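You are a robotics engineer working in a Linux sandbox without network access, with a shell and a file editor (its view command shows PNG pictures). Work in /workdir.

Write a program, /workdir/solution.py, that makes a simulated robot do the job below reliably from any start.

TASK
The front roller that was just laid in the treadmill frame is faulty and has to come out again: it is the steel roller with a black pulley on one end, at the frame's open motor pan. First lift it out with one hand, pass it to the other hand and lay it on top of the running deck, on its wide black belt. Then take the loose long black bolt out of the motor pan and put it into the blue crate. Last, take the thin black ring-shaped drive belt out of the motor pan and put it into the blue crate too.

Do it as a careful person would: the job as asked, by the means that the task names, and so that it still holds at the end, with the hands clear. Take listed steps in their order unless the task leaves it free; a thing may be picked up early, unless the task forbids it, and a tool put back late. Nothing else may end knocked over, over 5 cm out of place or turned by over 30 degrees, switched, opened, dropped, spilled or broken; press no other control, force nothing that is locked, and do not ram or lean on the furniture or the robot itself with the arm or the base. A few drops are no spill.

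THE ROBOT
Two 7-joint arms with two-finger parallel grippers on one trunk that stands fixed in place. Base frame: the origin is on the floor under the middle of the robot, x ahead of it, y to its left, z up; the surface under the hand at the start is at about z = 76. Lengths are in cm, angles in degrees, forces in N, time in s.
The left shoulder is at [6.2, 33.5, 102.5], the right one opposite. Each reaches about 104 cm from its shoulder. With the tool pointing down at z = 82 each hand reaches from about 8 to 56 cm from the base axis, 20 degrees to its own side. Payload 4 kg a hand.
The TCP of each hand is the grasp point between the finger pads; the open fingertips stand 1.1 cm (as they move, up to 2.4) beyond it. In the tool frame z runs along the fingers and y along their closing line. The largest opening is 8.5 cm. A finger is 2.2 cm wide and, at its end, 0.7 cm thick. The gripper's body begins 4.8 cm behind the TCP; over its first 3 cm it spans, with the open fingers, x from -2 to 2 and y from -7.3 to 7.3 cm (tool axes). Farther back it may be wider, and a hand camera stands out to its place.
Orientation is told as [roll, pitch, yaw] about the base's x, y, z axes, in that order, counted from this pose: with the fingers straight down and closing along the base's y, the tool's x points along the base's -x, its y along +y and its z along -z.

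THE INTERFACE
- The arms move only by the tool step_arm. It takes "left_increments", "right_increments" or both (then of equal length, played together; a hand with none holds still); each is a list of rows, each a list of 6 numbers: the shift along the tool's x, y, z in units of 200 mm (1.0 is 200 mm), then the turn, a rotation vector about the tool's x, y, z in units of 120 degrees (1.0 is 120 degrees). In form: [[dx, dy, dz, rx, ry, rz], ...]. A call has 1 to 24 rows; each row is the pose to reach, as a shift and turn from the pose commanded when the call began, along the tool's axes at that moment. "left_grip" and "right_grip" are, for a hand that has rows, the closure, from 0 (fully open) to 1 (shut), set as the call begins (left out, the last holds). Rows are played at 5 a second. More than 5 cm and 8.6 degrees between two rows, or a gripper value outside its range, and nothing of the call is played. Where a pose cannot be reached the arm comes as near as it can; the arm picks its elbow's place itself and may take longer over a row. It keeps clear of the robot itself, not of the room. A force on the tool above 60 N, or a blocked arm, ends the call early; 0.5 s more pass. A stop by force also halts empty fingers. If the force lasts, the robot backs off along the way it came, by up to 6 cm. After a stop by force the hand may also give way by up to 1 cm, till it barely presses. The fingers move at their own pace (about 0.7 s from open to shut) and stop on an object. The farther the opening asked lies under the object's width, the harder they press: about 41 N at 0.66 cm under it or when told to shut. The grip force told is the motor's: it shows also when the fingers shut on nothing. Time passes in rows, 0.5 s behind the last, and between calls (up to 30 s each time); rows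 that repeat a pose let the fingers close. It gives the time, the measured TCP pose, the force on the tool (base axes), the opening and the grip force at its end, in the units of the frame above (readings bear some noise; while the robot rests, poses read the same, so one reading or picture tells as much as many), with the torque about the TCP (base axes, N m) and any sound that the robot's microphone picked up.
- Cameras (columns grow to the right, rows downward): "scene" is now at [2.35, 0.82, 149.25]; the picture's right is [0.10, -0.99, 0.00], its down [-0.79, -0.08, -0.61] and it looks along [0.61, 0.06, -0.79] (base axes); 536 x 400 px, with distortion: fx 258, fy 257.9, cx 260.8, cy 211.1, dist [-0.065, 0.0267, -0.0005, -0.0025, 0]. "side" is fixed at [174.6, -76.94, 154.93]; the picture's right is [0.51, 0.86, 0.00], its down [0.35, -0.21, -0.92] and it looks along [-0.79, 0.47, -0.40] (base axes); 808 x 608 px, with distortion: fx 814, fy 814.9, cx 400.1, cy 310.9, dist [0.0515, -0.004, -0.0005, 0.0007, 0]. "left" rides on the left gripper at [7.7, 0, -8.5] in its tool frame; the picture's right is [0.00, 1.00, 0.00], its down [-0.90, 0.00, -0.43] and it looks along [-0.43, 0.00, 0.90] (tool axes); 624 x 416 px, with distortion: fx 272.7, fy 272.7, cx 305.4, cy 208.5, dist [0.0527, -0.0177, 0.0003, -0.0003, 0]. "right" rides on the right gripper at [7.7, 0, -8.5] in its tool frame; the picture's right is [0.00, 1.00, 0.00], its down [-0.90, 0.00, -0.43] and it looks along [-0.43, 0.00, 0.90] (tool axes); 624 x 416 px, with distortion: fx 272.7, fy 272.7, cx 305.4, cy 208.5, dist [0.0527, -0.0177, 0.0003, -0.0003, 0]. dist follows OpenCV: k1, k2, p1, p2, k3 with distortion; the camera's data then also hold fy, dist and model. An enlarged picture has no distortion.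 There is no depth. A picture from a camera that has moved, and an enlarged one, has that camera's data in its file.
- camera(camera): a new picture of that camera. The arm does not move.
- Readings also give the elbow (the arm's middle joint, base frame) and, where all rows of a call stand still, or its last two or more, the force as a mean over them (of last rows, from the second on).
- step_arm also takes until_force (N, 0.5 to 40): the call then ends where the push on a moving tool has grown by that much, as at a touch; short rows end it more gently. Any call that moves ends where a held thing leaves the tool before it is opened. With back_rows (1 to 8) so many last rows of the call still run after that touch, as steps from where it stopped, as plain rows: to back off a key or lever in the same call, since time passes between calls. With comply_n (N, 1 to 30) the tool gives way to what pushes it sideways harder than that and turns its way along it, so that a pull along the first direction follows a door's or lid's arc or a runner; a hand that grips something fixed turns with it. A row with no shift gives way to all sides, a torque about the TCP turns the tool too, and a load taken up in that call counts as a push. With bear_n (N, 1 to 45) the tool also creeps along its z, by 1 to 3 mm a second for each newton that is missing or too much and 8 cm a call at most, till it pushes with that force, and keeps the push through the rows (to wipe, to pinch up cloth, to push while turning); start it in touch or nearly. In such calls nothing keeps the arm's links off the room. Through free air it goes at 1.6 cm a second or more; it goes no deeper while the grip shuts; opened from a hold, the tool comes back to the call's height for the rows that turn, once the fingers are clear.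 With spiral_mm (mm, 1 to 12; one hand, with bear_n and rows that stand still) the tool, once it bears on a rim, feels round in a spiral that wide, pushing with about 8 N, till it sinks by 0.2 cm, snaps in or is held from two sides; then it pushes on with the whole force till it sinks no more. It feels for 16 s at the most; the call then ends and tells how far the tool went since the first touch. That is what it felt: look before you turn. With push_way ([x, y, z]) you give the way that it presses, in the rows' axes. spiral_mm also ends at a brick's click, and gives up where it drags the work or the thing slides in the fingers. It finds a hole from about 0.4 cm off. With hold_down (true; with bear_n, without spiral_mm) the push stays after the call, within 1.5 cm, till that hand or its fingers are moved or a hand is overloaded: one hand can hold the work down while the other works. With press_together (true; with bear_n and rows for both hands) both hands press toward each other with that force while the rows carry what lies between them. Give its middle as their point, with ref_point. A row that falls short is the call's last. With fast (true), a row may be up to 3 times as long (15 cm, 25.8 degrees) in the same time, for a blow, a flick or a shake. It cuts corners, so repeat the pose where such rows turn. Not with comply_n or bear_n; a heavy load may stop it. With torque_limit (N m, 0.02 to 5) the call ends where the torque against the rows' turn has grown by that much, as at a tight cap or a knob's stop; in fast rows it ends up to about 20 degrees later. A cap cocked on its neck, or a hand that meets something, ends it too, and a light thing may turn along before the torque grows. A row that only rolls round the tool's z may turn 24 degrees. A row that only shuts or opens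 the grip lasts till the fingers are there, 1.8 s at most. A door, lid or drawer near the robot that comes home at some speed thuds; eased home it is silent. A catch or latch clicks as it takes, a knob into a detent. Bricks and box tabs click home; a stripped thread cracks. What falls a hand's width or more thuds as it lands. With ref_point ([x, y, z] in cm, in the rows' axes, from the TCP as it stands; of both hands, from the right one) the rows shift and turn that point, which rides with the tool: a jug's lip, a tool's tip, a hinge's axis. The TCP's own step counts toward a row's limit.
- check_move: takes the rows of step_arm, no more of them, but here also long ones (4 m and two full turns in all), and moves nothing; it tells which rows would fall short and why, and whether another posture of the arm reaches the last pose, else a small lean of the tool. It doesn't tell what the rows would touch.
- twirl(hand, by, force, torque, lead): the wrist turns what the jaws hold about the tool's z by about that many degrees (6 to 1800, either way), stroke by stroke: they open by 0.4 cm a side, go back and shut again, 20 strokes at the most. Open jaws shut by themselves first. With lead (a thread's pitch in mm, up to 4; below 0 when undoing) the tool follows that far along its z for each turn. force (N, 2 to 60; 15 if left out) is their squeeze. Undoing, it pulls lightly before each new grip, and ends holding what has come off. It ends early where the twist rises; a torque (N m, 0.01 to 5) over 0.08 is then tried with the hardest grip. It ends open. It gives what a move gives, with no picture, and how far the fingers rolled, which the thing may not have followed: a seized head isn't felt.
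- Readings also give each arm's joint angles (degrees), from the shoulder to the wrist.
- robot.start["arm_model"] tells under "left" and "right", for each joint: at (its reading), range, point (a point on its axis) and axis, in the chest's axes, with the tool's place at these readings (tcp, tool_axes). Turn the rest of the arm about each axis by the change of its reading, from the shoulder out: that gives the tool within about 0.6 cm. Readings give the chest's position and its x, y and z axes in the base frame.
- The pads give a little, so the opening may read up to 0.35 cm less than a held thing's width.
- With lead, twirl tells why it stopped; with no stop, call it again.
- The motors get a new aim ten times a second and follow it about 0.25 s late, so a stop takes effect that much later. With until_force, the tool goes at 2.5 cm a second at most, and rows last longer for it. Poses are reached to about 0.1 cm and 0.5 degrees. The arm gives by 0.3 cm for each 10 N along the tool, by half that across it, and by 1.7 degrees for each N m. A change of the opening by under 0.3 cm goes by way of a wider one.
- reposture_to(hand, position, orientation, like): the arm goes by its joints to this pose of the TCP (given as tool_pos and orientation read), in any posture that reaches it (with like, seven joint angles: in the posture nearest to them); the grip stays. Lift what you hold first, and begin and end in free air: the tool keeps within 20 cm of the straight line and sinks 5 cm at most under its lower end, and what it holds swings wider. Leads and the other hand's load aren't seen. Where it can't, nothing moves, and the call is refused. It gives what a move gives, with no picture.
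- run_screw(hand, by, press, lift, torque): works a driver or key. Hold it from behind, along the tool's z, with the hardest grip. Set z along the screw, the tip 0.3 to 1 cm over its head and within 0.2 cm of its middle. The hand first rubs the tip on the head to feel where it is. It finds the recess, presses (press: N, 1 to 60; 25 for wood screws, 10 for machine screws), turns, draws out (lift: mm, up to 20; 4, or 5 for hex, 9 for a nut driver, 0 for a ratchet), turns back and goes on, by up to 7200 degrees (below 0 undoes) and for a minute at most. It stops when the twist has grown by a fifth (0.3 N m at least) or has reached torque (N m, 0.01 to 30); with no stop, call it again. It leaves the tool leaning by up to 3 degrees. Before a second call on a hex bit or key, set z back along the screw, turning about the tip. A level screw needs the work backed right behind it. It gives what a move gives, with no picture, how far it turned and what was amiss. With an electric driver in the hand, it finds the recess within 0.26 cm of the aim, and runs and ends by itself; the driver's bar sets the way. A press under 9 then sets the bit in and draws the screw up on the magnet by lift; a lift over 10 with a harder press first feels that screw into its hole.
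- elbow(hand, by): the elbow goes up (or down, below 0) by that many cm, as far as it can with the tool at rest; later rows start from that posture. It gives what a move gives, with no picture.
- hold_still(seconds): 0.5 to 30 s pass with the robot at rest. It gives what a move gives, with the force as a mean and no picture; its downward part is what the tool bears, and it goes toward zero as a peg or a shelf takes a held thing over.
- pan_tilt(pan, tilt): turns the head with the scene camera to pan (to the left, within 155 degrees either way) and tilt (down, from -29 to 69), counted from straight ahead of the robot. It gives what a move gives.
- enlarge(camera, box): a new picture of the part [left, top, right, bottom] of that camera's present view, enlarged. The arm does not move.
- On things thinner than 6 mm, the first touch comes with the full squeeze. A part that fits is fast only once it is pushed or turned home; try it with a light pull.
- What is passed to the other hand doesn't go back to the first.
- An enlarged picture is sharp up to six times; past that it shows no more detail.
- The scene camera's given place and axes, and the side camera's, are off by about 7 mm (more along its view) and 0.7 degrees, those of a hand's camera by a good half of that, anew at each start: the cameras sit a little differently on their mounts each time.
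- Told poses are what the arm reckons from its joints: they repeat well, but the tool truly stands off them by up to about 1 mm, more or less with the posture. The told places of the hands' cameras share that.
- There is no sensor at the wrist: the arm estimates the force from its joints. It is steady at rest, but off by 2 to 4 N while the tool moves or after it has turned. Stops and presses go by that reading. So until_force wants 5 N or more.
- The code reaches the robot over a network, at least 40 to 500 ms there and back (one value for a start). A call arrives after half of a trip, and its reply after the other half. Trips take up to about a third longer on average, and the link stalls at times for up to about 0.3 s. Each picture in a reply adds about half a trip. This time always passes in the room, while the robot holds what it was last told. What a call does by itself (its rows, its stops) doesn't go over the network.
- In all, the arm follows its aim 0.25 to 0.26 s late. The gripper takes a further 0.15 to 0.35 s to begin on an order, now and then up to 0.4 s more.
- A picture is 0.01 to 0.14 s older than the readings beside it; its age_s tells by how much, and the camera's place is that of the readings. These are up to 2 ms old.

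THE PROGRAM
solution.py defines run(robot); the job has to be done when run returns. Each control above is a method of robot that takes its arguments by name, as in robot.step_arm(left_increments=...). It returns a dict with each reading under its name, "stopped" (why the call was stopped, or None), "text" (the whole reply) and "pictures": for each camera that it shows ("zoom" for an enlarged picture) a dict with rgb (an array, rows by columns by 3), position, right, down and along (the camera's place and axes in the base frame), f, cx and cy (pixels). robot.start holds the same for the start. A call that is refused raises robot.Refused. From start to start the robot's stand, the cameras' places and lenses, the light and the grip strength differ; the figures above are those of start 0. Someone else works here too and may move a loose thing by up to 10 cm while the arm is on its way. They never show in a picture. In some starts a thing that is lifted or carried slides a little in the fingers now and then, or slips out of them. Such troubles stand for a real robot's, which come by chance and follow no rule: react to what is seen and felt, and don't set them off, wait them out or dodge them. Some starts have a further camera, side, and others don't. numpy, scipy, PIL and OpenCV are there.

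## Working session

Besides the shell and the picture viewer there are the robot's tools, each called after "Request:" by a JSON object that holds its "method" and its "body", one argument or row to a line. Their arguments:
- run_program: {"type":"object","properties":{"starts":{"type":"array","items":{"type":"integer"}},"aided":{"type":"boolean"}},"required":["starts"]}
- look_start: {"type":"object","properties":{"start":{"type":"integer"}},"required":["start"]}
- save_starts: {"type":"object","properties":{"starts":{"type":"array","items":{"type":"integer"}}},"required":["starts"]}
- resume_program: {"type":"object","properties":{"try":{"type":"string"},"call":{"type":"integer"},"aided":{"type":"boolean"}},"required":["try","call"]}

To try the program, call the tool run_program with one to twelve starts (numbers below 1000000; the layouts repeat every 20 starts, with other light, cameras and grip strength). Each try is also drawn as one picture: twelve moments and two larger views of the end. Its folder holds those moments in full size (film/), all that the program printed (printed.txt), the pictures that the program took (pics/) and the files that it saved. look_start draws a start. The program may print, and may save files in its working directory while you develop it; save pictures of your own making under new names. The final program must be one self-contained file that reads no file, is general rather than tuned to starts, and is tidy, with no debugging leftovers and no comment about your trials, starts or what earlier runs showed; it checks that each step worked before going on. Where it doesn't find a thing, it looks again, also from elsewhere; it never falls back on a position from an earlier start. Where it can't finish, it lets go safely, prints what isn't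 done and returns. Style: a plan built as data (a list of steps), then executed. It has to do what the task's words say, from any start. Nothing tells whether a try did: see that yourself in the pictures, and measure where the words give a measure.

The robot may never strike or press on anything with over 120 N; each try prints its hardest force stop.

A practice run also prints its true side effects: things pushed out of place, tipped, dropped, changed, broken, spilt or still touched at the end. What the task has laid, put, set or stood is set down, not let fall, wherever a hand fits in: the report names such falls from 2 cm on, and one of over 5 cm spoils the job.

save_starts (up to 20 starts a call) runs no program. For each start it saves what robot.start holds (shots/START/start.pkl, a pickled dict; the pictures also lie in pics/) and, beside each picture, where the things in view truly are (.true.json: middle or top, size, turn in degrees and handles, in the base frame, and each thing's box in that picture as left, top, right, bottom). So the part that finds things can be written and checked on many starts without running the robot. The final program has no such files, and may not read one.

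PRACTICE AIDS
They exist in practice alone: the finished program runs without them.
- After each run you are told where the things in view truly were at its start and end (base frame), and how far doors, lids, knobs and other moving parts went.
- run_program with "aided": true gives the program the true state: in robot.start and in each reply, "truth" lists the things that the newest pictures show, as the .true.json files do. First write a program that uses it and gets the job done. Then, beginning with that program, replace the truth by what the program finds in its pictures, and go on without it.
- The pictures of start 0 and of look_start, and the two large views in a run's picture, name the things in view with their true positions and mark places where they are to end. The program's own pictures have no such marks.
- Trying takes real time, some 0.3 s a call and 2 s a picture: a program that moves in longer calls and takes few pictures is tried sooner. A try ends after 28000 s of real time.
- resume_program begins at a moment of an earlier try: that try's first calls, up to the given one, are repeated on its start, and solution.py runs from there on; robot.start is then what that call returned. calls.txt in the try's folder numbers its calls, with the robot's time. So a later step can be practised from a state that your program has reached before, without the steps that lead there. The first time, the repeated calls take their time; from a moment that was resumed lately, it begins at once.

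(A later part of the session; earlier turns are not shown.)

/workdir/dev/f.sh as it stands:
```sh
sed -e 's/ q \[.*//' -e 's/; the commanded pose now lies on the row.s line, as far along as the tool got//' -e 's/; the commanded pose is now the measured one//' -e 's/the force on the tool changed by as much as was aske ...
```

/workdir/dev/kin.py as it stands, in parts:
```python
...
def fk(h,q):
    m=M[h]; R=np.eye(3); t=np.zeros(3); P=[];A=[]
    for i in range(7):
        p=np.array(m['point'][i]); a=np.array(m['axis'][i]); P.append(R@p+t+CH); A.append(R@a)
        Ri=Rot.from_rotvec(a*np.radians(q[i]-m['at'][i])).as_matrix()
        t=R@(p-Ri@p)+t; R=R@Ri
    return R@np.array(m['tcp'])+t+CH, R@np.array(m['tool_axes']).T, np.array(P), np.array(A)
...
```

```bash
cd /workdir; cat dev/wrap.py; cat dev/g.sh; ls runs | tail -20; grep -n "STEP\|!!" runs/012_start5/log.txt | head -40
```

```text
# ---- dev wrapper
import sys,pickle,time,traceback,builtins
_run=run
def _e(p): return Rotation.from_matrix(p.axes).as_euler('xyz',degrees=True).round(1)
class _Proxy:
    def __init__(s,r,log): s._r=r; s._log=log; s.n=0; s.c=0; s.last=r.start; s.T={}; s.told={}; s.step=''; s.upd(r.start)
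    def upd(s,r):
        for t in r.get('truth') or []:
            s.T[t['name']]=t
            if t['name'] in ('front roller','drive belt','roller bolt','blue parts crate'):
                k=(t['centre'],t['yaw'],t.get('tilt'),t.get('foot_top_z'))
                if s.told.get(t['name'])!=k: s.told[t['name']]=k; s._log('      TRUE',t['name'],*k)
    def __getattr__(s,name):
        f=getattr(s._r,name)
        if name in('start','Refused'): return f
        def g(**kw):
            r=f(**kw); s.c+=1
            if name in('camera','enlarge'):
                pic=dict(list(r['pictures'].values())[0]); s.n+=1; s._log(f'  #{s.c} pic {s.n}',kw,pic['rgb'].shape); s.upd(r)
                pic['png']=cv2.imencode('.png',pic.pop('rgb'))[1]
                pickle.dump(dict(pic=pic,cam=kw['camera'],truth=dict(s.T),mount=_J[0].arms.mount_errors.get(kw['camera']),last={k:v for k,v in s.last.items() if k not in('pictures','truth')}),open(f'{s.n:03d}_{s.step}.pkl','wb'))
            else:
                s.last=L=r
                hs=[h for h in SHOULDERS if h+'_increments' in kw or kw.get('hand')==h or h in _J[0].grasps]
                for h in hs: s._log(f'  #{s.c}',L['t'],h[0],L[h+'_tool_pos'],L[h+'_orientation'],'F',L[h+'_contact_force'],'T',L[h+'_wrist_torque'],'gap',L[h+'_finger_gap'],L[h+'_grasp_force'],'q',[int(v) for v in L[h+'_joint angles']])
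                extra=[l for l in L['text'].split('\n') if not l.startswith(('left_','right_','t:','chest','head','left joints','right joints'))]
                if extra: s._log('    TEXT',extra)
            return r
        return g
_J=[None]
def run(robot):
    np.set_printoptions(suppress=True,precision=2,linewidth=200)
    out=open('log.txt','w'); log=lambda *a: builtins.print(*a,file=out,flush=True)
    P=_Proxy(robot,log); G=globals()
    G['print']=lambda *a:(builtins.print(*a),log('!!',*a))
    r0=refine
    def r1(shape,views,pose,sh,tu):
        p,f=r0(shape,views,pose,sh,tu); log('    fit',shape.judge.__name__[6:],shape.cell,len(views),p.at,_e(p),'d',pose.local(p.at),round(float(f),2)); return p,f
    G['refine']=r1
    m0=make_plan
    def wrap(st):
        def a(job,*args):
            _J[0]=job; P.step=st.action.__name__+''.join('-'+getattr(x,'name',x).split()[-1] for x in args); log('STEP',st.aim,round(time.process_time(),1)); st.action(job,*args)
        return st._replace(action=a)
    G['make_plan']=lambda:[wrap(s) for s in m0()]
    if 'hook' in G: hook(P,log)
    try: _run(P)
    except Exception as e: log(traceback.format_exc()); print("CRASH",repr(e))
    builtins.print('t',P.last['t'],'pics',P.n,'cpu',round(time.process_time()))
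# compact log view
for d in "$@"; do echo "== $d"; grep -v "rim 0.[56] \|bolt 0.2 [23]\|ring 0.25\|roller 0.5\|gap 8.[45]\| pic " $d/log.txt | sed 's/ T \[[^]]*\]//' | sh /workdir/dev/f.sh | cut -c1-160; done
005_start6
006_start4
007_start4
008_start4
009_start10
009_start13
009_start14
009_start22
009_start5
009_start7
010_start10
011_start13
012_start11
012_start12
012_start14
012_start15
012_start5
012_start7
012_start8
012_start9
5:STEP get the left arm ready 0.6
9:STEP get the right arm ready 1.0
13:STEP find the motor pan 1.4
20:STEP find the running belt 2.1
24:STEP lift the roller out with the right hand 2.2
49:STEP pass the roller to the left hand 6.1
65:!! Could not pass the roller to the left hand: the right hand fell short of its aim: stopped in row 5 (right hand): the arm was blocked; the commanded pose is now the measured one
71:STEP lift the roller out with the right hand 6.4
72:STEP pass the roller to the left hand 6.4
75:!! Could not pass the roller to the left hand: the right hand fell short of its aim: not reached
81:STEP lift the roller out with the right hand 6.5
82:STEP pass the roller to the left hand 6.5
85:!! Could not pass the roller to the left hand: the right hand fell short of its aim: stopped in row 2 (right hand): the arm was blocked; the commanded pose is now the measured one
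91:STEP lift the roller out with the right hand 6.5
92:STEP pass the roller to the left hand 6.5
95:!! Could not pass the roller to the left hand: the right hand fell short of its aim: not reached
101:STEP lift the roller out with the right hand 6.6
102:STEP pass the roller to the left hand 6.6
105:!! Could not pass the roller to the left hand: the right hand fell short of its aim: stopped in row 2 (right hand): the arm was blocked; the commanded pose is now the measured one
111:STEP lift the roller out with the right hand 6.6
112:STEP pass the roller to the left hand 6.6
115:!! Could not pass the roller to the left hand: the right hand fell short of its aim: stopped in row 2 (right hand): the arm was blocked; the commanded pose is now the measured one
130:!! Not done: lift the roller out with the right hand; pass the roller to the left hand; take the right hand off the roller; have the roller in the left hand; lay the roller on the running belt; see the roller on the running belt; find the crate for the bolt; take the bolt out of the motor pan; set the bolt down in the crate; see the bolt in the crate; find the crate for the drive belt; take the drive belt out of the motor pan; set the drive belt down in the crate; see the drive belt in the crate; take the hands clear.
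```

```bash
cd /workdir; sed -n 36,90p runs/012_start5/log.txt | cut -c1-260; ls runs/012_start5 runs/012_start5/film
```

```text
    fit roller 0.2 3 [ 55.83 -27.66  90.64] [  0.1   5.1 178.1] d [-0.03 -0.01  0.93] 0.45
    fit roller 0.5 3 [ 58.06 -27.93  90.65] [-0.1 -6.5 -2.6] d [-1.05 -0.49 -1.73] 0.68
    fit roller 0.2 3 [ 58.37 -27.77  90.95] [-0.1 -4.7 -2.1] d [0.33 0.17 0.27] 0.56
  #19 43.6 r [56.76, -27.84, 97.34] [0.4, 50.4, 178.8] F [-4.6, -8.0, -2.2] T [0.85, -0.48, 0.86] gap 5.85 0.1 q [29, 14, 21, 133, -17, -16, 6]
  #20 44.5 r [56.75, -27.71, 97.38] [-0.4, 50.3, 177.8] F [-5.0, -8.0, -2.4] T [0.79, -0.34, 0.81] gap 5.85 0.1 q [30, 14, 21, 133, -18, -16, 6]
  #21 pic 9 {'camera': 'right'} (416, 624, 3)
    fit roller 0.3 1 [ 57.25 -27.91  90.86] [-0.  -4.8 -0.7] d [-1.11 -0.18  0.  ] 0.37
  #22 48.1 r [56.8, -27.76, 92.22] [-0.4, 50.8, 177.7] F [0.3, -0.7, -0.1] T [-0.14, 0.01, 0.26] gap 5.85 0.1 q [23, 23, 14, 136, -11, -29, -2]
  #23 49.4 r [56.81, -27.78, 92.26] [0.0, 51.2, 178.0] F [-0.6, -0.6, 0.4] T [-0.03, 0.09, 0.14] gap 4.79 0.0 q [23, 23, 14, 137, -11, -30, -2]
  #24 51.6 r [56.79, -27.8, 91.07] [-0.1, 50.7, 177.9] F [0.4, 0.1, -1.4] T [-0.03, -0.22, -0.13] gap 4.85 0.3 q [23, 25, 13, 137, -11, -31, -3]
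    TEXT ["stopped in row 8 (right hand): the force on the tool changed by as much as was asked; the commanded pose now lies on the row's line, as far along as the tool got"]
  #25 53.5 r [56.75, -27.65, 91.14] [-0.2, 50.7, 177.7] F [-1.0, 0.1, -1.3] T [0.25, -0.35, 0.06] gap 4.17 26.2 q [23, 25, 14, 137, -11, -31, -2]
  #26 58.7 r [56.83, -27.74, 99.54] [-0.1, 51.0, 177.7] F [-1.6, 0.0, -14.3] T [0.02, 0.21, 0.1] gap 4.17 26.2 q [36, 11, 27, 131, -25, -13, 13]
STEP pass the roller to the left hand 6.1
  #27 64.3 r [63.47, -2.97, 99.43] [-0.7, 32.9, -120.2] F [-0.4, 3.8, -11.4] T [-0.78, 0.12, 0.01] gap 4.17 27.1 q [15, 32, -2, 80, -29, 45, 59]
  #28 69.1 r [67.06, 10.48, 99.17] [-1.5, 45.8, -87.2] F [-0.3, 5.5, -12.3] T [-1.16, -0.08, 0.05] gap 4.11 25.6 q [13, 58, -16, 40, -31, 70, 80]
  #29 70.8 l [50.52, 25.53, 119.71] [16.5, 39.7, -172.3] F [-5.3, -0.5, 3.3] T [0.24, 0.12, -0.34] gap 8.52 0.1 q [8, -9, 4, 102, -11, 46, 0]
  #29 70.8 r [66.99, 10.5, 97.47] [-3.5, 45.9, -88.7] F [-2.6, 4.3, -11.2] T [-0.96, -0.37, 0.0] gap 4.11 25.9 q [13, 59, -17, 40, -31, 70, 80]
  #30 pic 10 {'camera': 'left'} (416, 624, 3)
      TRUE front roller [66.9, 12.2, 96.8] 4.0 7 [91.9, 101.8]
      TRUE drive belt [58.4, -36.2, 88.5] -89.0 9 [86.9, 90.1]
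  #31 73.5 l [62.17, 26.61, 121.27] [16.8, 12.8, -176.1] F [-6.6, 0.5, 3.4] T [-0.03, -0.42, -0.36] gap 8.52 0.2 q [1, 27, 9, 43, -21, 96, 0]
  #31 73.5 r [67.02, 10.5, 97.74] [-3.2, 45.2, -88.5] F [-0.6, 5.6, -11.6] T [-1.19, -0.29, 0.08] gap 4.11 25.8 q [13, 59, -16, 40, -31, 71, 79]
  #32 pic 11 {'camera': 'left'} (416, 624, 3)
      TRUE front roller [66.9, 12.3, 97.1] 4.0 8 [91.9, 102.3]
    fit roller 0.5 2 [67.26  6.37 99.11] [ 1.   6.9 94.1] d [0.69 0.23 0.  ] 0.75
    fit roller 0.2 2 [67.32  6.47 99.1 ] [ 1.   7.1 93.7] d [ 0.09 -0.07 -0.  ] 0.63
  #33 76.1 r [66.98, 9.76, 96.11] [-5.9, 52.3, -91.0] F [-0.9, 4.9, -11.3] T [-1.34, -0.16, 0.15] gap 4.11 25.7 q [9, 60, -18, 47, -39, 67, 88]
    TEXT ['stops so far: 1', 'stopped in row 5 (right hand): the arm was blocked; the commanded pose is now the measured one']
!! Could not pass the roller to the left hand: the right hand fell short of its aim: stopped in row 5 (right hand): the arm was blocked; the commanded pose is now the measured one
  #34 77.8 r [66.96, 9.77, 96.06] [-5.9, 52.0, -91.0] F [-0.6, 4.7, -11.5] T [-1.26, -0.18, 0.19] gap 4.11 25.7 q [10, 60, -17, 46, -38, 67, 87]
    TEXT ['stops so far: 1']
  #35 78.7 l [62.15, 26.6, 121.28] [16.8, 12.8, -176.1] F [-6.2, 0.8, 3.4] T [-0.05, -0.47, -0.42] gap 8.52 0.1 q [1, 27, 9, 43, -21, 96, 0]
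  #35 78.7 r [66.96, 9.77, 96.06] [-5.9, 52.0, -91.0] F [-0.5, 4.6, -11.7] T [-1.26, -0.16, 0.18] gap 4.11 25.3 q [10, 60, -17, 46, -38, 67, 87]
    TEXT ['stops so far: 1']
STEP lift the roller out with the right hand 6.4
STEP pass the roller to the left hand 6.4
  #36 79.8 r [67.0, 9.89, 96.51] [-5.4, 52.4, -90.6] F [0.4, 5.4, -12.4] T [-1.12, 0.06, 0.12] gap 4.11 25.5 q [9, 60, -18, 46, -38, 67, 87]
    TEXT ['stops so far: 1']
!! Could not pass the roller to the left hand: the right hand fell short of its aim: not reached
  #37 81.5 r [67.01, 9.91, 96.51] [-5.4, 52.4, -90.5] F [-0.3, 4.5, -12.9] T [-1.05, 0.02, -0.02] gap 4.11 24.9 q [9, 60, -18, 46, -38, 67, 88]
    TEXT ['stops so far: 1']
  #38 82.4 l [62.16, 26.6, 121.28] [16.8, 12.8, -176.1] F [-5.8, 0.5, 3.2] T [0.02, -0.39, -0.4] gap 8.52 0.1 q [1, 27, 9, 43, -21, 96, 0]
  #38 82.4 r [67.02, 9.91, 96.51] [-5.4, 52.4, -90.5] F [0.1, 4.7, -12.8] T [-1.01, 0.04, 0.07] gap 4.11 25.3 q [9, 60, -18, 46, -38, 67, 88]
    TEXT ['stops so far: 1']
STEP lift the roller out with the right hand 6.5
STEP pass the roller to the left hand 6.5
  #39 84.0 r [66.95, 9.78, 96.12] [-5.6, 51.8, -90.7] F [-0.5, 3.6, -12.4] T [-1.05, 0.14, 0.23] gap 4.11 25.2 q [9, 60, -18, 46, -38, 67, 87]
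    TEXT ['stops so far: 2', 'stopped in row 2 (right hand): the arm was blocked; the commanded pose is now the measured one']
!! Could not pass the roller to the left hand: the right hand fell short of its aim: stopped in row 2 (right hand): the arm was blocked; the commanded pose is now the measured one
  #40 85.7 r [66.95, 9.78, 96.01] [-5.7, 51.8, -90.7] F [-0.3, 5.0, -11.7] T [-1.07, 0.01, 0.1] gap 4.11 25.6 q [9, 60, -18, 46, -38, 67, 87]
    TEXT ['stops so far: 2']
  #41 86.6 l [62.16, 26.6, 121.28] [16.8, 12.8, -176.1] F [-5.4, -0.3, 3.7] T [0.11, -0.32, -0.45] gap 8.52 0.0 q [1, 27, 9, 43, -21, 96, 0]
  #41 86.6 r [66.95, 9.79, 96.02] [-5.7, 51.8, -90.7] F [-0.3, 5.1, -11.9] T [-1.05, 0.01, 0.12] gap 4.11 25.4 q [9, 60, -18, 46, -38, 67, 87]
    TEXT ['stops so far: 2']
runs/012_start5:
001_get_ready-left.pkl
002_get_ready-right.pkl
003_find_frame.pkl
004_find_frame.pkl
005_find_running_belt.pkl
006_lift_roller-right.pkl
007_lift_roller-right.pkl
008_lift_roller-right.pkl
009_lift_roller-right.pkl
010_offer_roller.pkl
011_offer_roller.pkl
calls.txt
film
film.png
log.txt
pics
printed.txt
solution.py

runs/012_start5/film:
00_0s.png
01_8s.png
02_23s.png
03_30s.png
04_49s.png
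05_59s.png
06_71s.png
07_76s.png
08_87s.png
09_92s.png
10_106s.png
11_109s.png
```

View /workdir/runs/012_start5/film/07_76s.png

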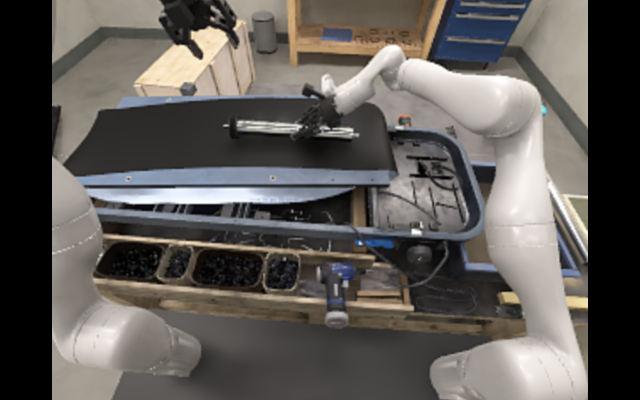

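```bash
cd /workdir; for s in 012_start8 012_start12 012_start9 012_start7 012_start11; do echo == $s; awk '/STEP pass the roller/{c++} c==1' runs/$s/log.txt | grep -v " pic \|drive belt" | head -24 | sed 's/ T \[[^]]*\]//' | cut -c1-200; done
```

```text
== 012_start8
STEP pass the roller to the left hand 5.2
  #26 58.5 r [62.85, -3.05, 99.27] [-0.8, 32.2, -121.9] F [0.6, 0.2, -10.4] gap 4.13 35.6 q [17, 31, 0, 82, -30, 45, 58]
  #27 62.5 r [66.45, 11.65, 96.77] [-3.3, 46.2, -87.9] F [0.4, -0.4, -8.6] gap 4.13 35.3 q [15, 59, -12, 41, -36, 70, 82]
!! Could not pass the roller to the left hand: the right hand fell short of its aim: not reached
  #28 64.1 r [66.43, 11.67, 96.82] [-3.2, 46.1, -87.9] F [1.1, -0.2, -9.2] gap 4.13 35.0 q [15, 59, -11, 41, -36, 70, 82]
  #29 64.9 l [55.77, 31.64, 124.95] [7.2, 22.5, -177.4] F [3.8, 2.0, 0.6] gap 8.5 0.1 q [2, 10, 7, 61, -9, 85, 2]
  #29 64.9 r [66.43, 11.67, 96.82] [-3.2, 46.0, -87.9] F [1.0, -0.1, -9.0] gap 4.13 35.6 q [15, 59, -11, 41, -36, 70, 82]
STEP lift the roller out with the right hand 5.3
== 012_start12
STEP pass the roller to the left hand 5.8
  #26 61.3 r [63.74, -2.55, 99.5] [-0.8, 33.3, -121.4] F [-0.8, -0.8, -12.6] gap 4.16 30.7 q [14, 33, -5, 80, -27, 44, 56]
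  #27 66.0 r [67.48, 11.0, 98.3] [-2.1, 45.9, -89.0] F [0.7, -0.4, -13.8] gap 4.16 31.1 q [13, 59, -17, 41, -30, 68, 79]
  #28 67.6 l [50.93, 26.31, 119.55] [16.8, 39.3, -172.1] F [3.6, 8.8, 0.5] gap 8.51 0.1 q [8, -8, 6, 101, -13, 46, 1]
  #28 67.6 r [67.37, 10.98, 96.49] [-3.8, 45.7, -90.4] F [0.5, 0.5, -14.1] gap 4.16 30.8 q [13, 60, -17, 41, -30, 68, 79]
      TRUE front roller [67.3, 12.7, 96.3] 2.0 1 [92.4, 100.2]
  #30 69.9 l [62.61, 27.09, 121.16] [16.2, 12.2, -176.0] F [3.9, 7.3, -1.3] gap 8.51 0.1 q [1, 28, 10, 41, -22, 98, 0]
  #30 69.9 r [67.41, 10.96, 96.57] [-3.7, 45.6, -90.3] F [0.9, 0.0, -13.6] gap 4.16 30.3 q [13, 60, -17, 41, -30, 68, 79]
      TRUE front roller [67.3, 12.7, 96.4] 2.0 1 [92.4, 100.4]
    fit roller 0.5 2 [67.65  6.63 98.23] [ 1.9  4.7 93. ] d [ 0.43 -0.05  0.  ] 0.72
    fit roller 0.2 2 [67.4   6.71 98.24] [ 1.8  4.9 91.8] d [ 0.09  0.24 -0.  ] 0.59
  #32 72.2 r [67.37, 10.39, 95.67] [-5.0, 49.9, -91.9] F [0.8, -0.1, -12.6] gap 4.16 30.2 q [10, 60, -21, 46, -33, 64, 83]
    TEXT ['stops so far: 1', 'stopped in row 4 (right hand): the arm was blocked; the commanded pose is now the measured one']
!! Could not pass the roller to the left hand: the right hand fell short of its aim: stopped in row 4 (right hand): the arm was blocked; the commanded pose is now the measured one
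  #33 73.7 r [67.39, 10.39, 95.64] [-5.1, 49.8, -92.0] F [1.3, -1.4, -14.0] gap 4.16 30.1 q [10, 60, -21, 46, -33, 64, 83]
    TEXT ['stops so far: 1']
  #34 74.5 l [62.62, 27.07, 121.11] [16.2, 12.2, -176.0] F [5.1, 8.3, -1.5] gap 8.51 0.1 q [1, 28, 10, 41, -22, 98, 0]
  #34 74.5 r [67.4, 10.37, 95.62] [-5.0, 49.7, -91.9] F [-0.3, -0.9, -13.2] gap 4.16 30.6 q [10, 60, -20, 46, -33, 64, 83]
    TEXT ['stops so far: 1']
STEP lift the roller out with the right hand 6.2
== 012_start9
STEP pass the roller to the left hand 5.4
  #26 67.3 r [65.71, -5.66, 99.4] [-0.3, 32.1, -121.7] F [0.3, 0.6, -11.7] gap 4.15 41.2 q [14, 34, 0, 77, -30, 48, 60]
  #27 72.3 r [67.64, 7.61, 99.69] [-0.1, 45.3, -85.2] F [-1.7, 1.0, -11.7] gap 4.15 40.6 q [11, 57, -15, 41, -32, 73, 83]
  #28 74.2 l [51.07, 22.49, 119.64] [16.0, 40.3, -172.3] F [-4.3, 3.6, -1.5] gap 8.52 0.1 q [8, -8, -1, 101, -6, 44, -9]
  #28 74.2 r [67.7, 7.56, 99.43] [-0.3, 45.3, -85.4] F [-2.6, 1.6, -10.9] gap 4.15 40.8 q [11, 57, -15, 41, -32, 73, 83]
      TRUE front roller [67.6, 8.7, 99.0] 5.0 5 [93.7, 104.4]
  #30 76.9 l [62.55, 23.72, 121.3] [17.5, 13.1, -176.0] F [-5.1, 2.3, -0.8] gap 8.52 0.1 q [2, 27, 4, 43, -19, 94, -4]
  #30 76.9 r [67.73, 7.55, 99.11] [-0.7, 45.3, -85.7] F [-2.2, 1.1, -10.9] gap 4.15 41.2 q [11, 57, -15, 41, -32, 73, 83]
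      TRUE front roller [67.6, 8.7, 98.7] 5.0 5 [93.4, 104.0]
    fit roller 0.5 2 [67.77  2.79 99.68] [ 0.  -2.7 94.7] d [-0.02  0.48  0.  ] 0.78
    fit roller 0.2 2 [67.88  2.83 99.69] [ 0.  -2.5 94.5] d [ 0.04 -0.11  0.  ] 0.58
  #32 78.8 r [67.57, 7.57, 98.04] [-1.4, 42.6, -86.2] F [-2.0, 0.8, -10.8] gap 4.15 40.9 q [13, 58, -13, 39, -31, 73, 81]
  #33 83.8 l [66.51, 22.49, 108.77] [1.5, 46.1, 95.7] F [-3.9, 3.1, -0.8] gap 8.52 0.0 q [-19, 45, -20, 51, -31, 87, 91]
  #33 83.8 r [67.41, 7.52, 95.95] [-3.8, 42.6, -87.9] F [-0.9, 1.2, -9.8] gap 4.15 41.0 q [12, 60, -13, 40, -31, 73, 81]
  #34 86.0 l [67.12, 15.07, 103.75] [0.8, 46.1, 95.2] F [-3.8, 3.0, -0.6] gap 7.03 0.2 q [-13, 45, -21, 59, -32, 74, 92]
  #34 86.0 r [67.41, 7.52, 95.96] [-3.8, 42.6, -87.9] F [-1.2, 1.4, -10.2] gap 4.15 41.0 q [12, 60, -13, 40, -31, 73, 81]
  #35 89.6 l [67.25, 13.5, 98.81] [0.8, 46.1, 95.2] F [-0.4, 0.4, -0.2] gap 7.03 0.0 q [-12, 48, -20, 64, -33, 68, 96]
  #35 89.6 r [67.4, 7.53, 95.96] [-3.8, 42.5, -87.8] F [-1.7, 1.5, -11.4] gap 4.15 41.1 q [12, 60, -13, 39, -31, 73, 81]
  #36 91.4 l [67.1, 13.37, 99.97] [-0.1, 46.9, 94.6] F [-6.1, -0.1, 12.9] gap 0.0 31.6 q [-12, 47, -20, 64, -34, 68, 96]
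  #36 91.4 r [67.66, 7.33, 95.73] [-4.1, 42.7, -88.5] F [2.8, 0.8, -11.2] gap 4.15 41.2 q [12, 60, -13, 39, -31, 73, 81]
!! Could not pass the roller to the left hand: the left fingers hold nothing, their gap is 0.0 cm
  #37 93.3 l [67.1, 13.37, 99.97] [-0.1, 46.9, 94.6] F [-6.1, -0.1, 13.1] gap 0.0 32.4 q [-12, 47, -20, 64, -34, 68, 96]
  #37 93.3 r [67.66, 7.33, 95.73] [-4.1, 42.7, -88.5] F [3.0, 0.7, -11.7] gap 4.15 41.1 q [12, 60, -13, 39, -31, 73, 81]
  #38 95.7 l [67.17, 13.42, 99.97] [0.0, 46.9, 94.7] F [-1.0, 0.2, -1.2] gap 1.99 0.1 q [-12, 47, -20, 64, -34, 68, 96]
== 012_start7
STEP pass the roller to the left hand 6.1
  #26 70.7 r [66.53, -7.05, 99.46] [-1.3, 33.1, -120.6] F [0.9, -1.4, -12.1] gap 4.16 26.8 q [8, 35, -5, 75, -28, 49, 62]
  #27 74.8 r [68.91, 4.32, 99.55] [-0.4, 46.3, -86.6] F [0.5, -0.6, -12.5] gap 4.16 26.2 q [7, 57, -18, 41, -30, 73, 84]
  #28 77.0 l [52.73, 19.43, 119.56] [17.3, 40.3, -172.1] F [-2.9, -5.0, -1.6] gap 8.51 0.0 q [13, -5, -1, 99, -3, 42, -14]
  #28 77.0 r [68.98, 4.24, 99.54] [-0.5, 46.3, -86.6] F [-0.3, 0.3, -11.8] gap 4.16 26.3 q [7, 58, -18, 41, -30, 73, 84]
      TRUE front roller [68.9, 5.7, 99.1] 3.0 7 [94.7, 103.6]
  #30 80.6 l [64.03, 20.54, 121.09] [17.2, 12.2, -175.6] F [-1.3, -5.7, -1.0] gap 8.51 0.0 q [5, 31, 3, 36, -17, 97, -9]
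  #30 80.6 r [68.97, 4.25, 99.53] [-0.5, 46.3, -86.6] F [-0.4, 0.9, -12.1] gap 4.16 26.4 q [7, 58, -18, 41, -30, 73, 84]
      TRUE front roller [68.9, 5.7, 99.1] 3.0 7 [94.6, 103.6]
    fit roller 0.5 2 [69.01 -0.49 99.47] [-0.   0.6 93.5] d [-0.01  0.43 -0.  ] 0.8
    fit roller 0.2 2 [69.   -0.59 99.48] [-0.   0.6 93.3] d [-0.1   0.01 -0.  ] 0.58
  #32 83.3 r [68.97, 4.29, 99.42] [-0.9, 46.9, -86.4] F [-0.8, 0.1, -11.8] gap 4.16 26.1 q [7, 58, -19, 40, -30, 74, 84]
  #33 88.5 l [68.15, 19.13, 109.33] [0.3, 45.7, 94.2] F [-1.4, -4.4, -2.3] gap 8.51 0.0 q [-16, 46, -22, 46, -29, 86, 87]
  #33 88.5 r [68.97, 4.29, 99.58] [-0.7, 46.9, -86.3] F [-0.3, 0.7, -12.8] gap 4.16 25.7 q [7, 58, -19, 40, -30, 74, 84]
  #34 91.5 l [68.71, 11.61, 104.35] [0.5, 46.2, 94.3] F [-1.2, -4.1, -0.6] gap 7.04 0.1 q [-10, 48, -23, 53, -29, 74, 87]
  #34 91.5 r [68.97, 4.3, 99.58] [-0.7, 46.9, -86.3] F [0.0, 0.5, -12.8] gap 4.16 26.1 q [7, 58, -19, 40, -30, 74, 84]
  #35 95.3 l [68.76, 10.08, 99.27] [0.5, 46.2, 94.4] F [-0.1, -0.2, 1.0] gap 7.04 0.1 q [-9, 50, -22, 59, -31, 68, 92]
  #35 95.3 r [68.97, 4.3, 99.58] [-0.7, 46.9, -86.3] F [-0.1, 0.6, -12.9] gap 4.16 26.8 q [7, 58, -19, 40, -30, 74, 84]
  #36 97.5 l [68.68, 10.1, 99.3] [0.2, 46.1, 94.0] F [-2.3, -0.1, -1.6] gap 4.13 26.5 q [-9, 50, -22, 59, -31, 68, 92]
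  #36 97.5 r [69.12, 4.28, 99.61] [-0.6, 46.9, -86.4] F [3.0, 0.4, -13.2] gap 4.13 26.0 q [7, 58, -19, 40, -30, 74, 84]
STEP take the right hand off the roller 6.5
  #37 99.9 l [68.77, 10.06, 98.85] [0.5, 45.5, 94.6] F [0.6, 1.0, -7.5] gap 4.13 25.8 q [-8, 50, -21, 59, -30, 67, 91]
  #37 99.9 r [69.06, 4.25, 99.48] [-0.6, 46.9, -86.4] F [0.4, 0.1, 0.8] gap 6.11 0.2 q [6, 58, -19, 40, -30, 73, 84]
  #38 102.6 l [68.77, 10.05, 98.85] [0.5, 45.5, 94.6] F [0.6, 0.7, -8.5] gap 4.13 26.6 q [-8, 50, -21, 59, -30, 67, 91]
== 012_start11
STEP pass the roller to the left hand 4.9
  #26 57.8 r [66.47, -9.03, 99.35] [-0.3, 32.3, -121.8] F [1.2, 1.2, -14.9] gap 4.15 34.8 q [6, 34, -7, 77, -26, 48, 60]
  #27 62.5 r [69.41, 2.36, 99.71] [0.0, 45.6, -85.5] F [1.2, 2.5, -18.4] gap 4.15 35.5 q [5, 58, -21, 39, -27, 75, 84]
  #28 65.0 l [53.23, 17.4, 119.5] [17.0, 40.4, -171.6] F [-1.8, 1.0, -0.2] gap 8.52 0.0 q [17, -3, -1, 98, 1, 42, -21]
  #28 65.0 r [69.37, 2.3, 99.68] [0.0, 45.6, -85.5] F [0.2, 3.6, -19.1] gap 4.15 35.5 q [5, 58, -21, 40, -27, 75, 84]
      TRUE front roller [69.2, 4.0, 99.3] 4.0 6 [94.7, 103.9]
  #30 66.9 l [63.6, 18.56, 120.98] [17.7, 14.8, -175.8] F [-0.7, 0.0, -2.0] gap 8.52 0.1 q [8, 28, 3, 43, -16, 90, -9]
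  #30 66.9 r [69.36, 2.31, 99.69] [0.0, 45.6, -85.5] F [1.0, 3.0, -17.8] gap 4.15 35.0 q [5, 58, -21, 40, -27, 75, 84]
      TRUE front roller [69.2, 4.0, 99.3] 4.0 6 [94.6, 104.0]
    fit roller 0.5 2 [69.43 -2.13 99.72] [-0.   1.4 94. ] d [0.32 0.54 0.  ] 0.81
    fit roller 0.2 2 [69.68 -2.13 99.73] [-0.   1.2 94.6] d [-0.01 -0.25  0.  ] 0.61
  #32 68.0 r [69.13, 2.08, 99.5] [-0.2, 46.8, -85.6] F [1.2, 4.5, -17.5] gap 4.15 35.2 q [4, 58, -22, 42, -28, 74, 85]
  #33 72.7 l [68.32, 17.07, 109.39] [0.5, 46.2, 94.6] F [-1.1, 2.0, -0.8] gap 8.52 0.1 q [-14, 46, -22, 47, -30, 84, 86]
  #33 72.7 r [69.17, 2.05, 99.51] [-0.1, 46.7, -85.6] F [1.8, 3.3, -19.2] gap 4.15 35.4 q [4, 58, -22, 42, -28, 74, 85]
  #34 74.6 l [68.94, 9.78, 104.43] [0.1, 46.3, 94.2] F [-0.5, 2.6, -2.1] gap 7.03 0.1 q [-8, 48, -22, 53, -29, 73, 86]
  #34 74.6 r [69.16, 2.03, 99.5] [-0.1, 46.7, -85.6] F [2.0, 2.7, -17.9] gap 4.15 35.3 q [4, 58, -22, 42, -28, 74, 85]
  #35 78.0 l [69.01, 8.19, 99.48] [0.0, 45.8, 94.1] F [0.0, -1.4, 1.3] gap 7.03 0.1 q [-6, 50, -21, 58, -31, 67, 90]
  #35 78.0 r [69.17, 2.04, 99.5] [-0.1, 46.7, -85.6] F [2.2, 2.8, -19.2] gap 4.15 35.5 q [4, 58, -22, 42, -28, 74, 85]
  #36 79.9 l [68.89, 8.18, 99.46] [0.4, 45.8, 94.0] F [-3.3, -1.3, 1.4] gap 4.15 35.1 q [-6, 50, -21, 57, -30, 68, 90]
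  #36 79.9 r [69.33, 1.93, 99.48] [0.0, 46.7, -86.0] F [5.0, 4.0, -17.5] gap 4.15 35.4 q [4, 58, -22, 42, -28, 73, 85]
STEP take the right hand off the roller 5.3
  #37 81.8 l [69.01, 8.15, 99.07] [0.6, 45.3, 94.2] F [-0.1, -2.5, -6.6] gap 4.15 35.2 q [-6, 50, -21, 57, -30, 67, 90]
  #37 81.8 r [69.15, 1.97, 99.33] [0.0, 47.0, -85.5] F [2.3, 4.3, -4.6] gap 6.19 0.0 q [3, 58, -22, 42, -28, 73, 86]
  #38 84.7 l [69.01, 8.15, 99.07] [0.6, 45.3, 94.2] F [0.4, -1.6, -6.1] gap 4.15 35.7 q [-6, 50, -21, 57, -30, 67, 90]
```

```bash
cd /workdir; cat dev/kin.py; cat dev/ed.py; for s in 008_start4 010_start10 011_start13 012_start15; do echo $s; awk '/STEP pass the roller/{c++} c==1' runs/$s/log.txt | grep " r \[" | sed -n 2,3p | sed 's/ T \[[^]]*\]//' | cut -c1-200; awk '/STEP lay the roller/{c++} c==1' runs/$s/log.txt | grep " l \[" | sed -n 1,1p | sed 's/ T \[[^]]*\]//' | cut -c1-200; done
```

```text
import numpy as np, pickle
from scipy.spatial.transform import Rotation as Rot
from lib0 import ori
D=pickle.load(open('/workdir/shots/0/start.pkl','rb')); M=D['arm_model']; CH=np.array(D['chest position'])
def fk(h,q):
    m=M[h]; R=np.eye(3); t=np.zeros(3); P=[];A=[]
    for i in range(7):
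        p=np.array(m['point'][i]); a=np.array(m['axis'][i]); P.append(R@p+t+CH); A.append(R@a)
        Ri=Rot.from_rotvec(a*np.radians(q[i]-m['at'][i])).as_matrix()
        t=R@(p-Ri@p)+t; R=R@Ri
    return R@np.array(m['tcp'])+t+CH, R@np.array(m['tool_axes']).T, np.array(P), np.array(A)
def ik(h,p,R,q0):
    q=np.array(q0,float); rg=np.array(M[h]['range'])
    for it in range(200):
        pp,RR,P,A=fk(h,q)
        e=np.r_[(p-pp)/30,Rot.from_matrix(R@RR.T).as_rotvec()]
        if np.linalg.norm(e)<1e-3: break
        J=np.vstack([np.cross(A,pp-P).T/30,A.T])
        dq=J.T@np.linalg.solve(J@J.T+1e-3*np.eye(6),e); dq*=min(1,0.15/np.abs(dq).max())
        q=np.clip(q+np.degrees(dq),rg[:,0],rg[:,1])
    return q.round(0),round(float(np.linalg.norm(e)),3)
if __name__=='__main__':
    for s in range(20):
        d=pickle.load(open(f'/workdir/shots/{s}/start.pkl','rb')); print(s,d['left_joint angles'],d['right_joint angles'])
    q0=[0,30,0,60,0,90,0]
    for p in ([50,-25,110],[60,-25,110],[66,-28,105],[66,-13,105],[66,-13,91],[70,-13,105],[75,-20,100],[78,-20,88],[60,-55,79],[45,-55,79]):
        print(p,ik('right',np.array(p),ori(0,0,180),q0),ik('right',np.array(p),ori(0,25,180),q0))
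    for x in (50,60):
      for roll in (45,60,90):
        for yaw in (0,180):
            Rr=Rot.from_euler('x',roll,degrees=True).as_matrix()@ori(0,0,yaw); Rl=Rot.from_euler('x',-roll,degrees=True).as_matrix()@ori(0,0,yaw)
            print(x,roll,yaw,ik('right',np.array([x,0,104]),Rr,[0,30,0,60,0,90,0 if yaw else 120]),ik('left',np.array([x,0,104]),Rl,[0,30,0,60,0,90,0 if yaw else 120]))
s=open('/workdir/dev/main.py').read()
def rep(a,b):
    global s
    assert s.count(a)>=1,a
    s=s.replace(a,b)
def between(a,b,new):
    global s
    i=s.index(a); j=s.index(b,i); s=s[:i]+new+s[j:]
def save():
    open('/workdir/dev/main.py','w').write(s); open('/workdir/solution.py','w').write(s+open('/workdir/dev/wrap.py').read())
008_start4
  #27 61.1 r [69.53, 6.15, 98.93] [0.0, 46.1, -88.0] F [-2.0, -1.3, -15.5] gap 4.12 19.1 q [1, 63, -49, 40, 0, 67, 70]
  #28 66.2 r [69.62, 6.09, 98.89] [0.0, 46.1, -88.0] F [-2.0, -1.0, -15.1] gap 4.12 18.6 q [1, 64, -49, 40, 0, 67, 71]
  #37 86.3 l [72.75, 23.06, 99.07] [-0.5, 43.7, 92.1] F [-0.7, -0.6, -6.8] gap 4.12 19.3 q [-15, 58, -20, 38, -26, 86, 94]
010_start10
  #28 68.5 r [67.99, 7.22, 99.56] [-0.4, 45.9, -85.1] F [-2.0, 0.6, -11.6] gap 4.15 39.1 q [4, 62, -41, 39, -8, 70, 74]
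  #29 71.2 r [67.99, 7.2, 99.64] [-0.4, 45.9, -85.2] F [-0.9, -0.6, -11.0] gap 4.15 39.0 q [4, 62, -41, 39, -8, 70, 74]
  #41 101.3 l [71.7, 30.59, 99.75] [-0.3, 43.7, 95.2] F [-0.8, -2.3, -8.1] gap 4.15 39.6 q [-23, 58, -23, 39, -23, 88, 96]
011_start13
  #27 70.4 r [69.13, 4.09, 99.67] [-0.1, 45.8, -86.4] F [-0.9, 0.1, -16.5] gap 4.13 24.7 q [8, 57, -16, 40, -32, 74, 84]
  #28 72.4 r [69.18, 4.05, 99.79] [0.0, 45.7, -86.4] F [-1.7, 0.7, -16.7] gap 4.13 24.7 q [8, 57, -16, 40, -32, 74, 84]
  #40 103.6 l [72.89, 22.11, 99.67] [0.2, 44.0, 93.9] F [1.1, -1.9, -7.0] gap 4.13 26.5 q [-14, 57, -18, 39, -28, 85, 93]
012_start15
  #27 70.8 r [69.04, 2.85, 99.41] [0.8, 45.7, -84.4] F [-0.3, 2.7, -15.4] gap 4.17 28.2 q [6, 57, -17, 41, -30, 74, 86]
  #28 73.0 r [69.04, 2.85, 99.28] [0.4, 45.7, -84.9] F [-1.0, 4.3, -13.8] gap 4.17 27.2 q [6, 57, -17, 41, -30, 74, 86]
  #40 104.2 l [72.24, 27.02, 99.37] [0.0, 44.0, 94.1] F [-1.1, -1.4, -7.1] gap 4.11 26.8 q [-19, 58, -21, 39, -25, 87, 95]
```

```bash
cd /workdir/dev; cat > tq.py <<'EOF'
from kin import *
def torque(h,q,load=1.2):
    p,R,P,A=fk(h,q)
    sh,el,wr=P[1],P[3],P[5]
    ms=[(1.16,sh+(el-sh)*.24),(1.16,sh+(el-sh)*.78),(.93,el+(wr-el)*.24),(.68,el+(wr-el)*.87),(.68,wr+(p-wr)*.15),(.5,wr+(p-wr)*.45),(1.0,wr+(p-wr)*.72),(load,p)]
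    T=sum(np.cross(c-sh,[0,0,-9.81*m])/100 for m,c in ms)
    return round(T@A[1],1),round(np.linalg.norm(T),1),p.round(1),wr.round(1),round(np.linalg.norm((p-sh)[:2]),1),round(np.linalg.norm(((p+wr)/2-sh)[:2]),1)
if __name__=='__main__':
  for n,h,q in [('5 sag','right',[13,58,-16,40,-31,70,80]),('8 sag','right',[15,59,-12,41,-36,70,82]),('12 sag','right',[13,59,-17,41,-30,68,79]),('9 slow','right',[11,57,-15,41,-32,73,83]),('7','right',[7,57,-18,41,-30,73,84]),('11','right',[5,58,-21,39,-27,75,84]),('4','right',[1,63,-49,40,0,67,70]),('10','right',[4,62,-41,39,-8,70,74]),('13','right',[8,57,-16,40,-32,74,84]),('15','right',[6,57,-17,41,-30,74,86]),('4l','left',[-15,58,-20,38,-26,86,94]),('13l','left',[-14,57,-18,39,-28,85,93]),('7l','left',[-8,50,-21,59,-30,67,91])]:
    print(n,torque(h,q),torque(h,q,0)[0])
EOF
python3 tq.py
```

```text
5 sag (np.float64(35.1), np.float64(35.8), array([68.6,  9.3, 99.6]), array([ 69.3, -12.6, 121.4]), np.float64(75.8), np.float64(70.4)) 26.8
8 sag (np.float64(35.3), np.float64(36.0), array([67.7, 10.7, 97.8]), array([ 69.3, -11.5, 119.3]), np.float64(75.8), np.float64(70.6)) 27.0
12 sag (np.float64(35.3), np.float64(36.0), array([68.7,  9.7, 97.9]), array([ 69.3, -12.1, 119.8]), np.float64(76.1), np.float64(70.7)) 26.9
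9 slow (np.float64(34.5), np.float64(35.3), array([68.2,  6.6, 99.9]), array([ 69.6, -15.1, 121.9]), np.float64(74.0), np.float64(69.3)) 26.5
7 (np.float64(34.3), np.float64(35.2), array([ 69.9,   3.4, 100.4]), array([ 70.4, -18.6, 122.2]), np.float64(73.8), np.float64(69.1)) 26.3
11 (np.float64(34.3), np.float64(35.2), array([ 70.4,   1.8, 100.6]), array([ 71.1, -20.2, 122.5]), np.float64(73.4), np.float64(69.1)) 26.4
4 (np.float64(34.0), np.float64(35.8), array([ 70.6,   5.4, 100.2]), array([ 70.3, -16.9, 121.6]), np.float64(75.4), np.float64(70.1)) 26.3
10 (np.float64(34.1), np.float64(35.7), array([69.1,  6.4, 99.6]), array([ 70.3, -15.7, 121.3]), np.float64(74.6), np.float64(69.9)) 26.4
13 (np.float64(34.5), np.float64(35.3), array([ 69.9,   3.9, 100.9]), array([ 70.5, -18.2, 122.5]), np.float64(73.9), np.float64(69.3)) 26.4
15 (np.float64(34.3), np.float64(35.1), array([ 70.4,   1.6, 100. ]), array([ 70.7, -20.1, 122.1]), np.float64(73.3), np.float64(68.9)) 26.3
4l (np.float64(33.2), np.float64(34.1), array([ 73.1,  22.7, 100.2]), array([ 71.6,  43.7, 122.9]), np.float64(68.1), np.float64(66.5)) 25.9
13l (np.float64(33.2), np.float64(34.0), array([ 73.3,  22. , 100.6]), array([ 71.4,  43. , 123.3]), np.float64(68.4), np.float64(66.4)) 25.8
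7l (np.float64(30.9), np.float64(32.2), array([69.4, 10.4, 98.9]), array([ 67.3,  31.8, 121. ]), np.float64(67.6), np.float64(63.6)) 23.9
```

```bash
cd /workdir; awk '/STEP take the bolt/{c++} /STEP find the crate for the drive/{c=9} c>=1&&c<9' runs/012_start15/log.txt | grep -v " pic \|TRUE drive belt\|TRUE front\|TRUE blue\|bolt 0.2 [23]\|gap 8.[45]\|rim 0.5" | sed 's/ T \[[^]]*\]//; s/ q \[.*//' | cut -c1-220; cat runs/012_start15/printed.txt
```

```text
STEP take the bolt out of the motor pan 11.4
    fit bolt 0.12 3 [ 53.4  -35.14  86.78] [-0.1 -3.4 81.2] d [-0.04  0.08  0.07] 0.77
    fit bolt 0.12 3 [ 53.34 -35.75  86.86] [ -0.    2.5 -99.3] d [ 0.01 -0.07 -0.33] 0.61
    fit bolt 0.12 3 [ 58.05 -26.67  87.56] [0.1 8.1 0.6] d [-0.05 -0.03 -0.11] 0.37
    fit bolt 0.12 3 [ 58.91 -26.69  87.61] [   0.1    2.1 -178.2] d [0.01 0.05 0.04] 0.41
    fit bolt 0.12 3 [ 52.83 -26.47  87.13] [   0.2    3.8 -132.7] d [-0.01  0.08  0.23] 0.26
    fit bolt 0.12 3 [ 53.17 -26.05  87.07] [ 0.   1.7 51.5] d [ 0.   -0.01  0.02] 0.22
    fit bolt 0.12 3 [ 53.42 -34.94  86.98] [-0.1 -4.  81.6] d [ 0.02 -0.03  0.05] 0.69
    fit bolt 0.12 3 [ 53.29 -35.76  86.9 ] [  0.1  -0.5 -99.1] d [ 0.06 -0.02  0.19] 0.54
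  #67 158.4 r [53.4, -34.81, 96.63] [-0.2, -0.1, -98.3] F [1.6, 0.7, 1.1] gap 2.61 0.0
    fit bolt 0.2 1 [ 53.46 -34.89  86.98] [-0.1 -4.  81.1] d [ 0.05 -0.04 -0.  ] 0.35
  #69 164.8 r [53.45, -34.84, 89.18] [-0.2, 0.0, -98.4] F [1.1, 0.5, 2.8] gap 2.61 0.1
    TEXT ["stopped in row 24 (right hand): the force on the tool changed by as much as was asked; the commanded pose now lies on the row's line, as far along as the tool got"]
  #70 165.8 r [53.48, -34.81, 89.5] [-0.1, 0.0, -98.4] F [1.6, 0.4, -0.6] gap 2.61 0.1
  #71 167.2 r [53.47, -34.81, 89.47] [-0.2, 0.0, -98.4] F [1.5, 0.7, -0.6] gap 0.51 25.7
  #72 169.2 r [53.46, -34.84, 90.97] [-0.1, 0.0, -98.4] F [-0.9, 1.0, -0.3] gap 0.51 25.3
  #73 170.7 r [53.43, -34.85, 95.69] [-0.2, 0.0, -98.4] F [-2.2, -0.6, -0.7] gap 0.51 25.5
STEP set the bolt down in the crate 15.9
  #74 176.4 r [47.79, -55.41, 95.52] [0.1, 0.2, 170.4] F [0.9, 2.1, -0.5] gap 0.51 25.8
  #75 177.4 r [47.79, -55.44, 95.51] [0.0, 0.2, 169.8] F [0.4, 0.9, -0.6] gap 0.51 25.6
      TRUE roller bolt [47.6, -55.4, 93.4] -91.0 86 [92.4, 94.4]
    fit rim 0.4 1 [ 55.08 -51.92  85.44] [ 0.  0. -0.] d [0.24 0.12 0.  ] 0.18
  #77 181.4 r [47.82, -55.51, 90.02] [0.0, 0.3, 169.9] F [-0.4, -0.5, -0.7] gap 0.0 22.9
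    TEXT ['heard: thud', 'stopped in row 8 (right hand): the held thing left the tool; the commanded pose is now the measured one']
!! Could not set the bolt down in the crate: the way down into the crate with the bolt was cut short
  #78 183.2 r [47.81, -55.51, 90.0] [0.0, 0.3, 169.9] F [0.1, -0.7, -0.6] gap 0.0 22.4
  #79 184.1 r [47.81, -55.51, 90.0] [0.0, 0.3, 169.9] F [-0.1, -0.9, -0.5] gap 0.0 22.0
  #80 185.5 r [47.81, -55.51, 90.0] [0.0, 0.3, 169.9] F [-0.1, -0.9, -0.4] gap 2.01 0.1
  #81 188.3 r [47.79, -55.53, 104.72] [0.1, 0.3, 169.8] F [-1.1, -0.7, -0.5] gap 2.01 0.0
STEP find the crate for the bolt 16.2
      TRUE roller bolt [41.3, -52.3, 76.9] 94.0 86 [75.9, 77.9]
    fit rim 0.3 2 [ 54.83 -52.04  85.48] [-0.  0. -0.] d [-0.01 -0.03 -0.01] 0.59
    fit rim 0.3 2 [ 54.82 -61.28  85.49] [ 0.   0.  -0.2] d [ 0.2  -0.04  0.05] 0.29
    fit rim 0.3 2 [ 49.95 -48.23  83.56] [  0.   0. -90.] d [ 0.59 -0.43 -1.79] 0.24
STEP take the bolt out of the motor pan 18.3
    fit bolt 0.12 3 [ 57.87 -26.69  87.65] [-0.   5.7  0.3] d [-0.02 -0.04  0.  ] 0.38
    fit bolt 0.12 3 [ 57.96 -26.68  87.72] [   0.    -2.1 -179.9] d [-0.11  0.02  0.19] 0.36
    fit bolt 0.12 3 [ 53.24 -26.28  87.59] [   0.     3.4 -130.5] d [-0.03  0.03 -0.01] 0.34
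    fit bolt 0.12 3 [ 53.31 -26.21  87.57] [  0.6 -10.8  46.5] d [ 0.02 -0.03  0.01] 0.29
    fit bolt 0.12 3 [ 71.6  -30.09  88.03] [ 0.   0.4 90.7] d [ 0.04 -0.01  0.05] 0.39
    fit bolt 0.12 3 [ 71.55 -29.82  88.08] [  0.   1. -92.] d [-0.07 -0.07  0.14] 0.38
    fit bolt 0.12 3 [ 62.3  -41.53  88.36] [ 0.1  7.3 -6.5] d [-0.14 -0.05 -0.  ] 0.35
    fit bolt 0.12 3 [ 62.28 -41.53  88.4 ] [  0.3 -12.1 173.7] d [0.08 0.03 0.02] 0.31
    fit bolt 0.12 3 [ 71.65 -30.58  88.33] [ 0.   2.5 89.3] d [-0.03 -0.07  0.25] 0.21
    fit bolt 0.12 3 [ 71.6  -32.72  88.44] [ -0.1  -5.1 -89.5] d [0.06 0.07 0.24] 0.3
    fit bolt 0.12 3 [ 57.7  -26.63  87.74] [0.1 0.5 1.6] d [ 0.24  0.06 -0.06] 0.23
    fit bolt 0.12 3 [ 57.84 -26.63  87.77] [ -0.   -2.4 179.9] d [-0.3  -0.03  0.02] 0.23
    fit bolt 0.12 3 [ 41.27 -52.29  76.83] [-0.1 -3.2  3.2] d [-0.    0.01  0.07] 0.94
    fit bolt 0.12 3 [ 41.42 -52.3   76.78] [   0.1   -2.4 -177.8] d [ 0.13 -0.08 -0.07] 0.72
    fit bolt 0.12 3 [ 37.03 -38.63  79.21] [ -0.3  20.1 -32.8] d [ 0.02 -0.03  0.08] 0.31
    fit bolt 0.12 3 [ 37.54 -38.96  79.62] [  1.  -31.2 144.9] d [-0.02 -0.01  0.1 ] 0.28
    fit bolt 0.12 3 [ 44.33 -52.63  77.  ] [  0.    2.5 159.7] d [-0.15 -0.04  0.19] 0.18
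    fit bolt 0.12 3 [ 44.65 -52.8   76.42] [ -0.1  11.2 -23.6] d [-0.07  0.11 -0.28] 0.13
    fit bolt 0.12 3 [ 36.64 -40.12  79.12] [  0.1   9.3 -92.9] d [ 0.03 -0.05 -0.11] 0.26
    fit bolt 0.12 3 [ 35.97 -40.28  76.92] [ 0.2  3.3 89.7] d [-0.   -0.03  0.06] 0.2
    fit bolt 0.12 3 [ 41.17 -52.28  76.7 ] [-0.1 -4.   3.4] d [-0.02  0.   -0.03] 0.93
    fit bolt 0.12 3 [ 41.23 -52.29  76.65] [   0.1   -2.3 -177.7] d [ 0.2  -0.07 -0.02] 0.7
STEP set the bolt down in the crate 28.7
STEP see the bolt in the crate 28.7
    fit bolt 0.12 2 [ 41.14 -52.27  76.76] [-0.3 -4.9  3.3] d [-0.02  0.04  0.02] 0.97
    fit bolt 0.12 2 [ 41.09 -52.28  76.75] [   0.1    6.2 -177.4] d [ 0.29 -0.11 -0.07] 0.72
    fit bolt 0.12 2 [ 42.74 -52.21  76.51] [  0.  -11.6 167.9] d [ 0.05 -0.05  0.05] 0.21
    fit bolt 0.12 2 [ 43.83 -52.45  75.88] [ -0.4  10.9 -16.4] d [ 0.16  0.04 -0.45] 0.18
Could not set the bolt down in the crate: the way down into the crate with the bolt was cut short
Done: the roller lies on the running belt; the bolt and the drive belt are in the crate.
t 350.6 pics 55 cpu 51
```

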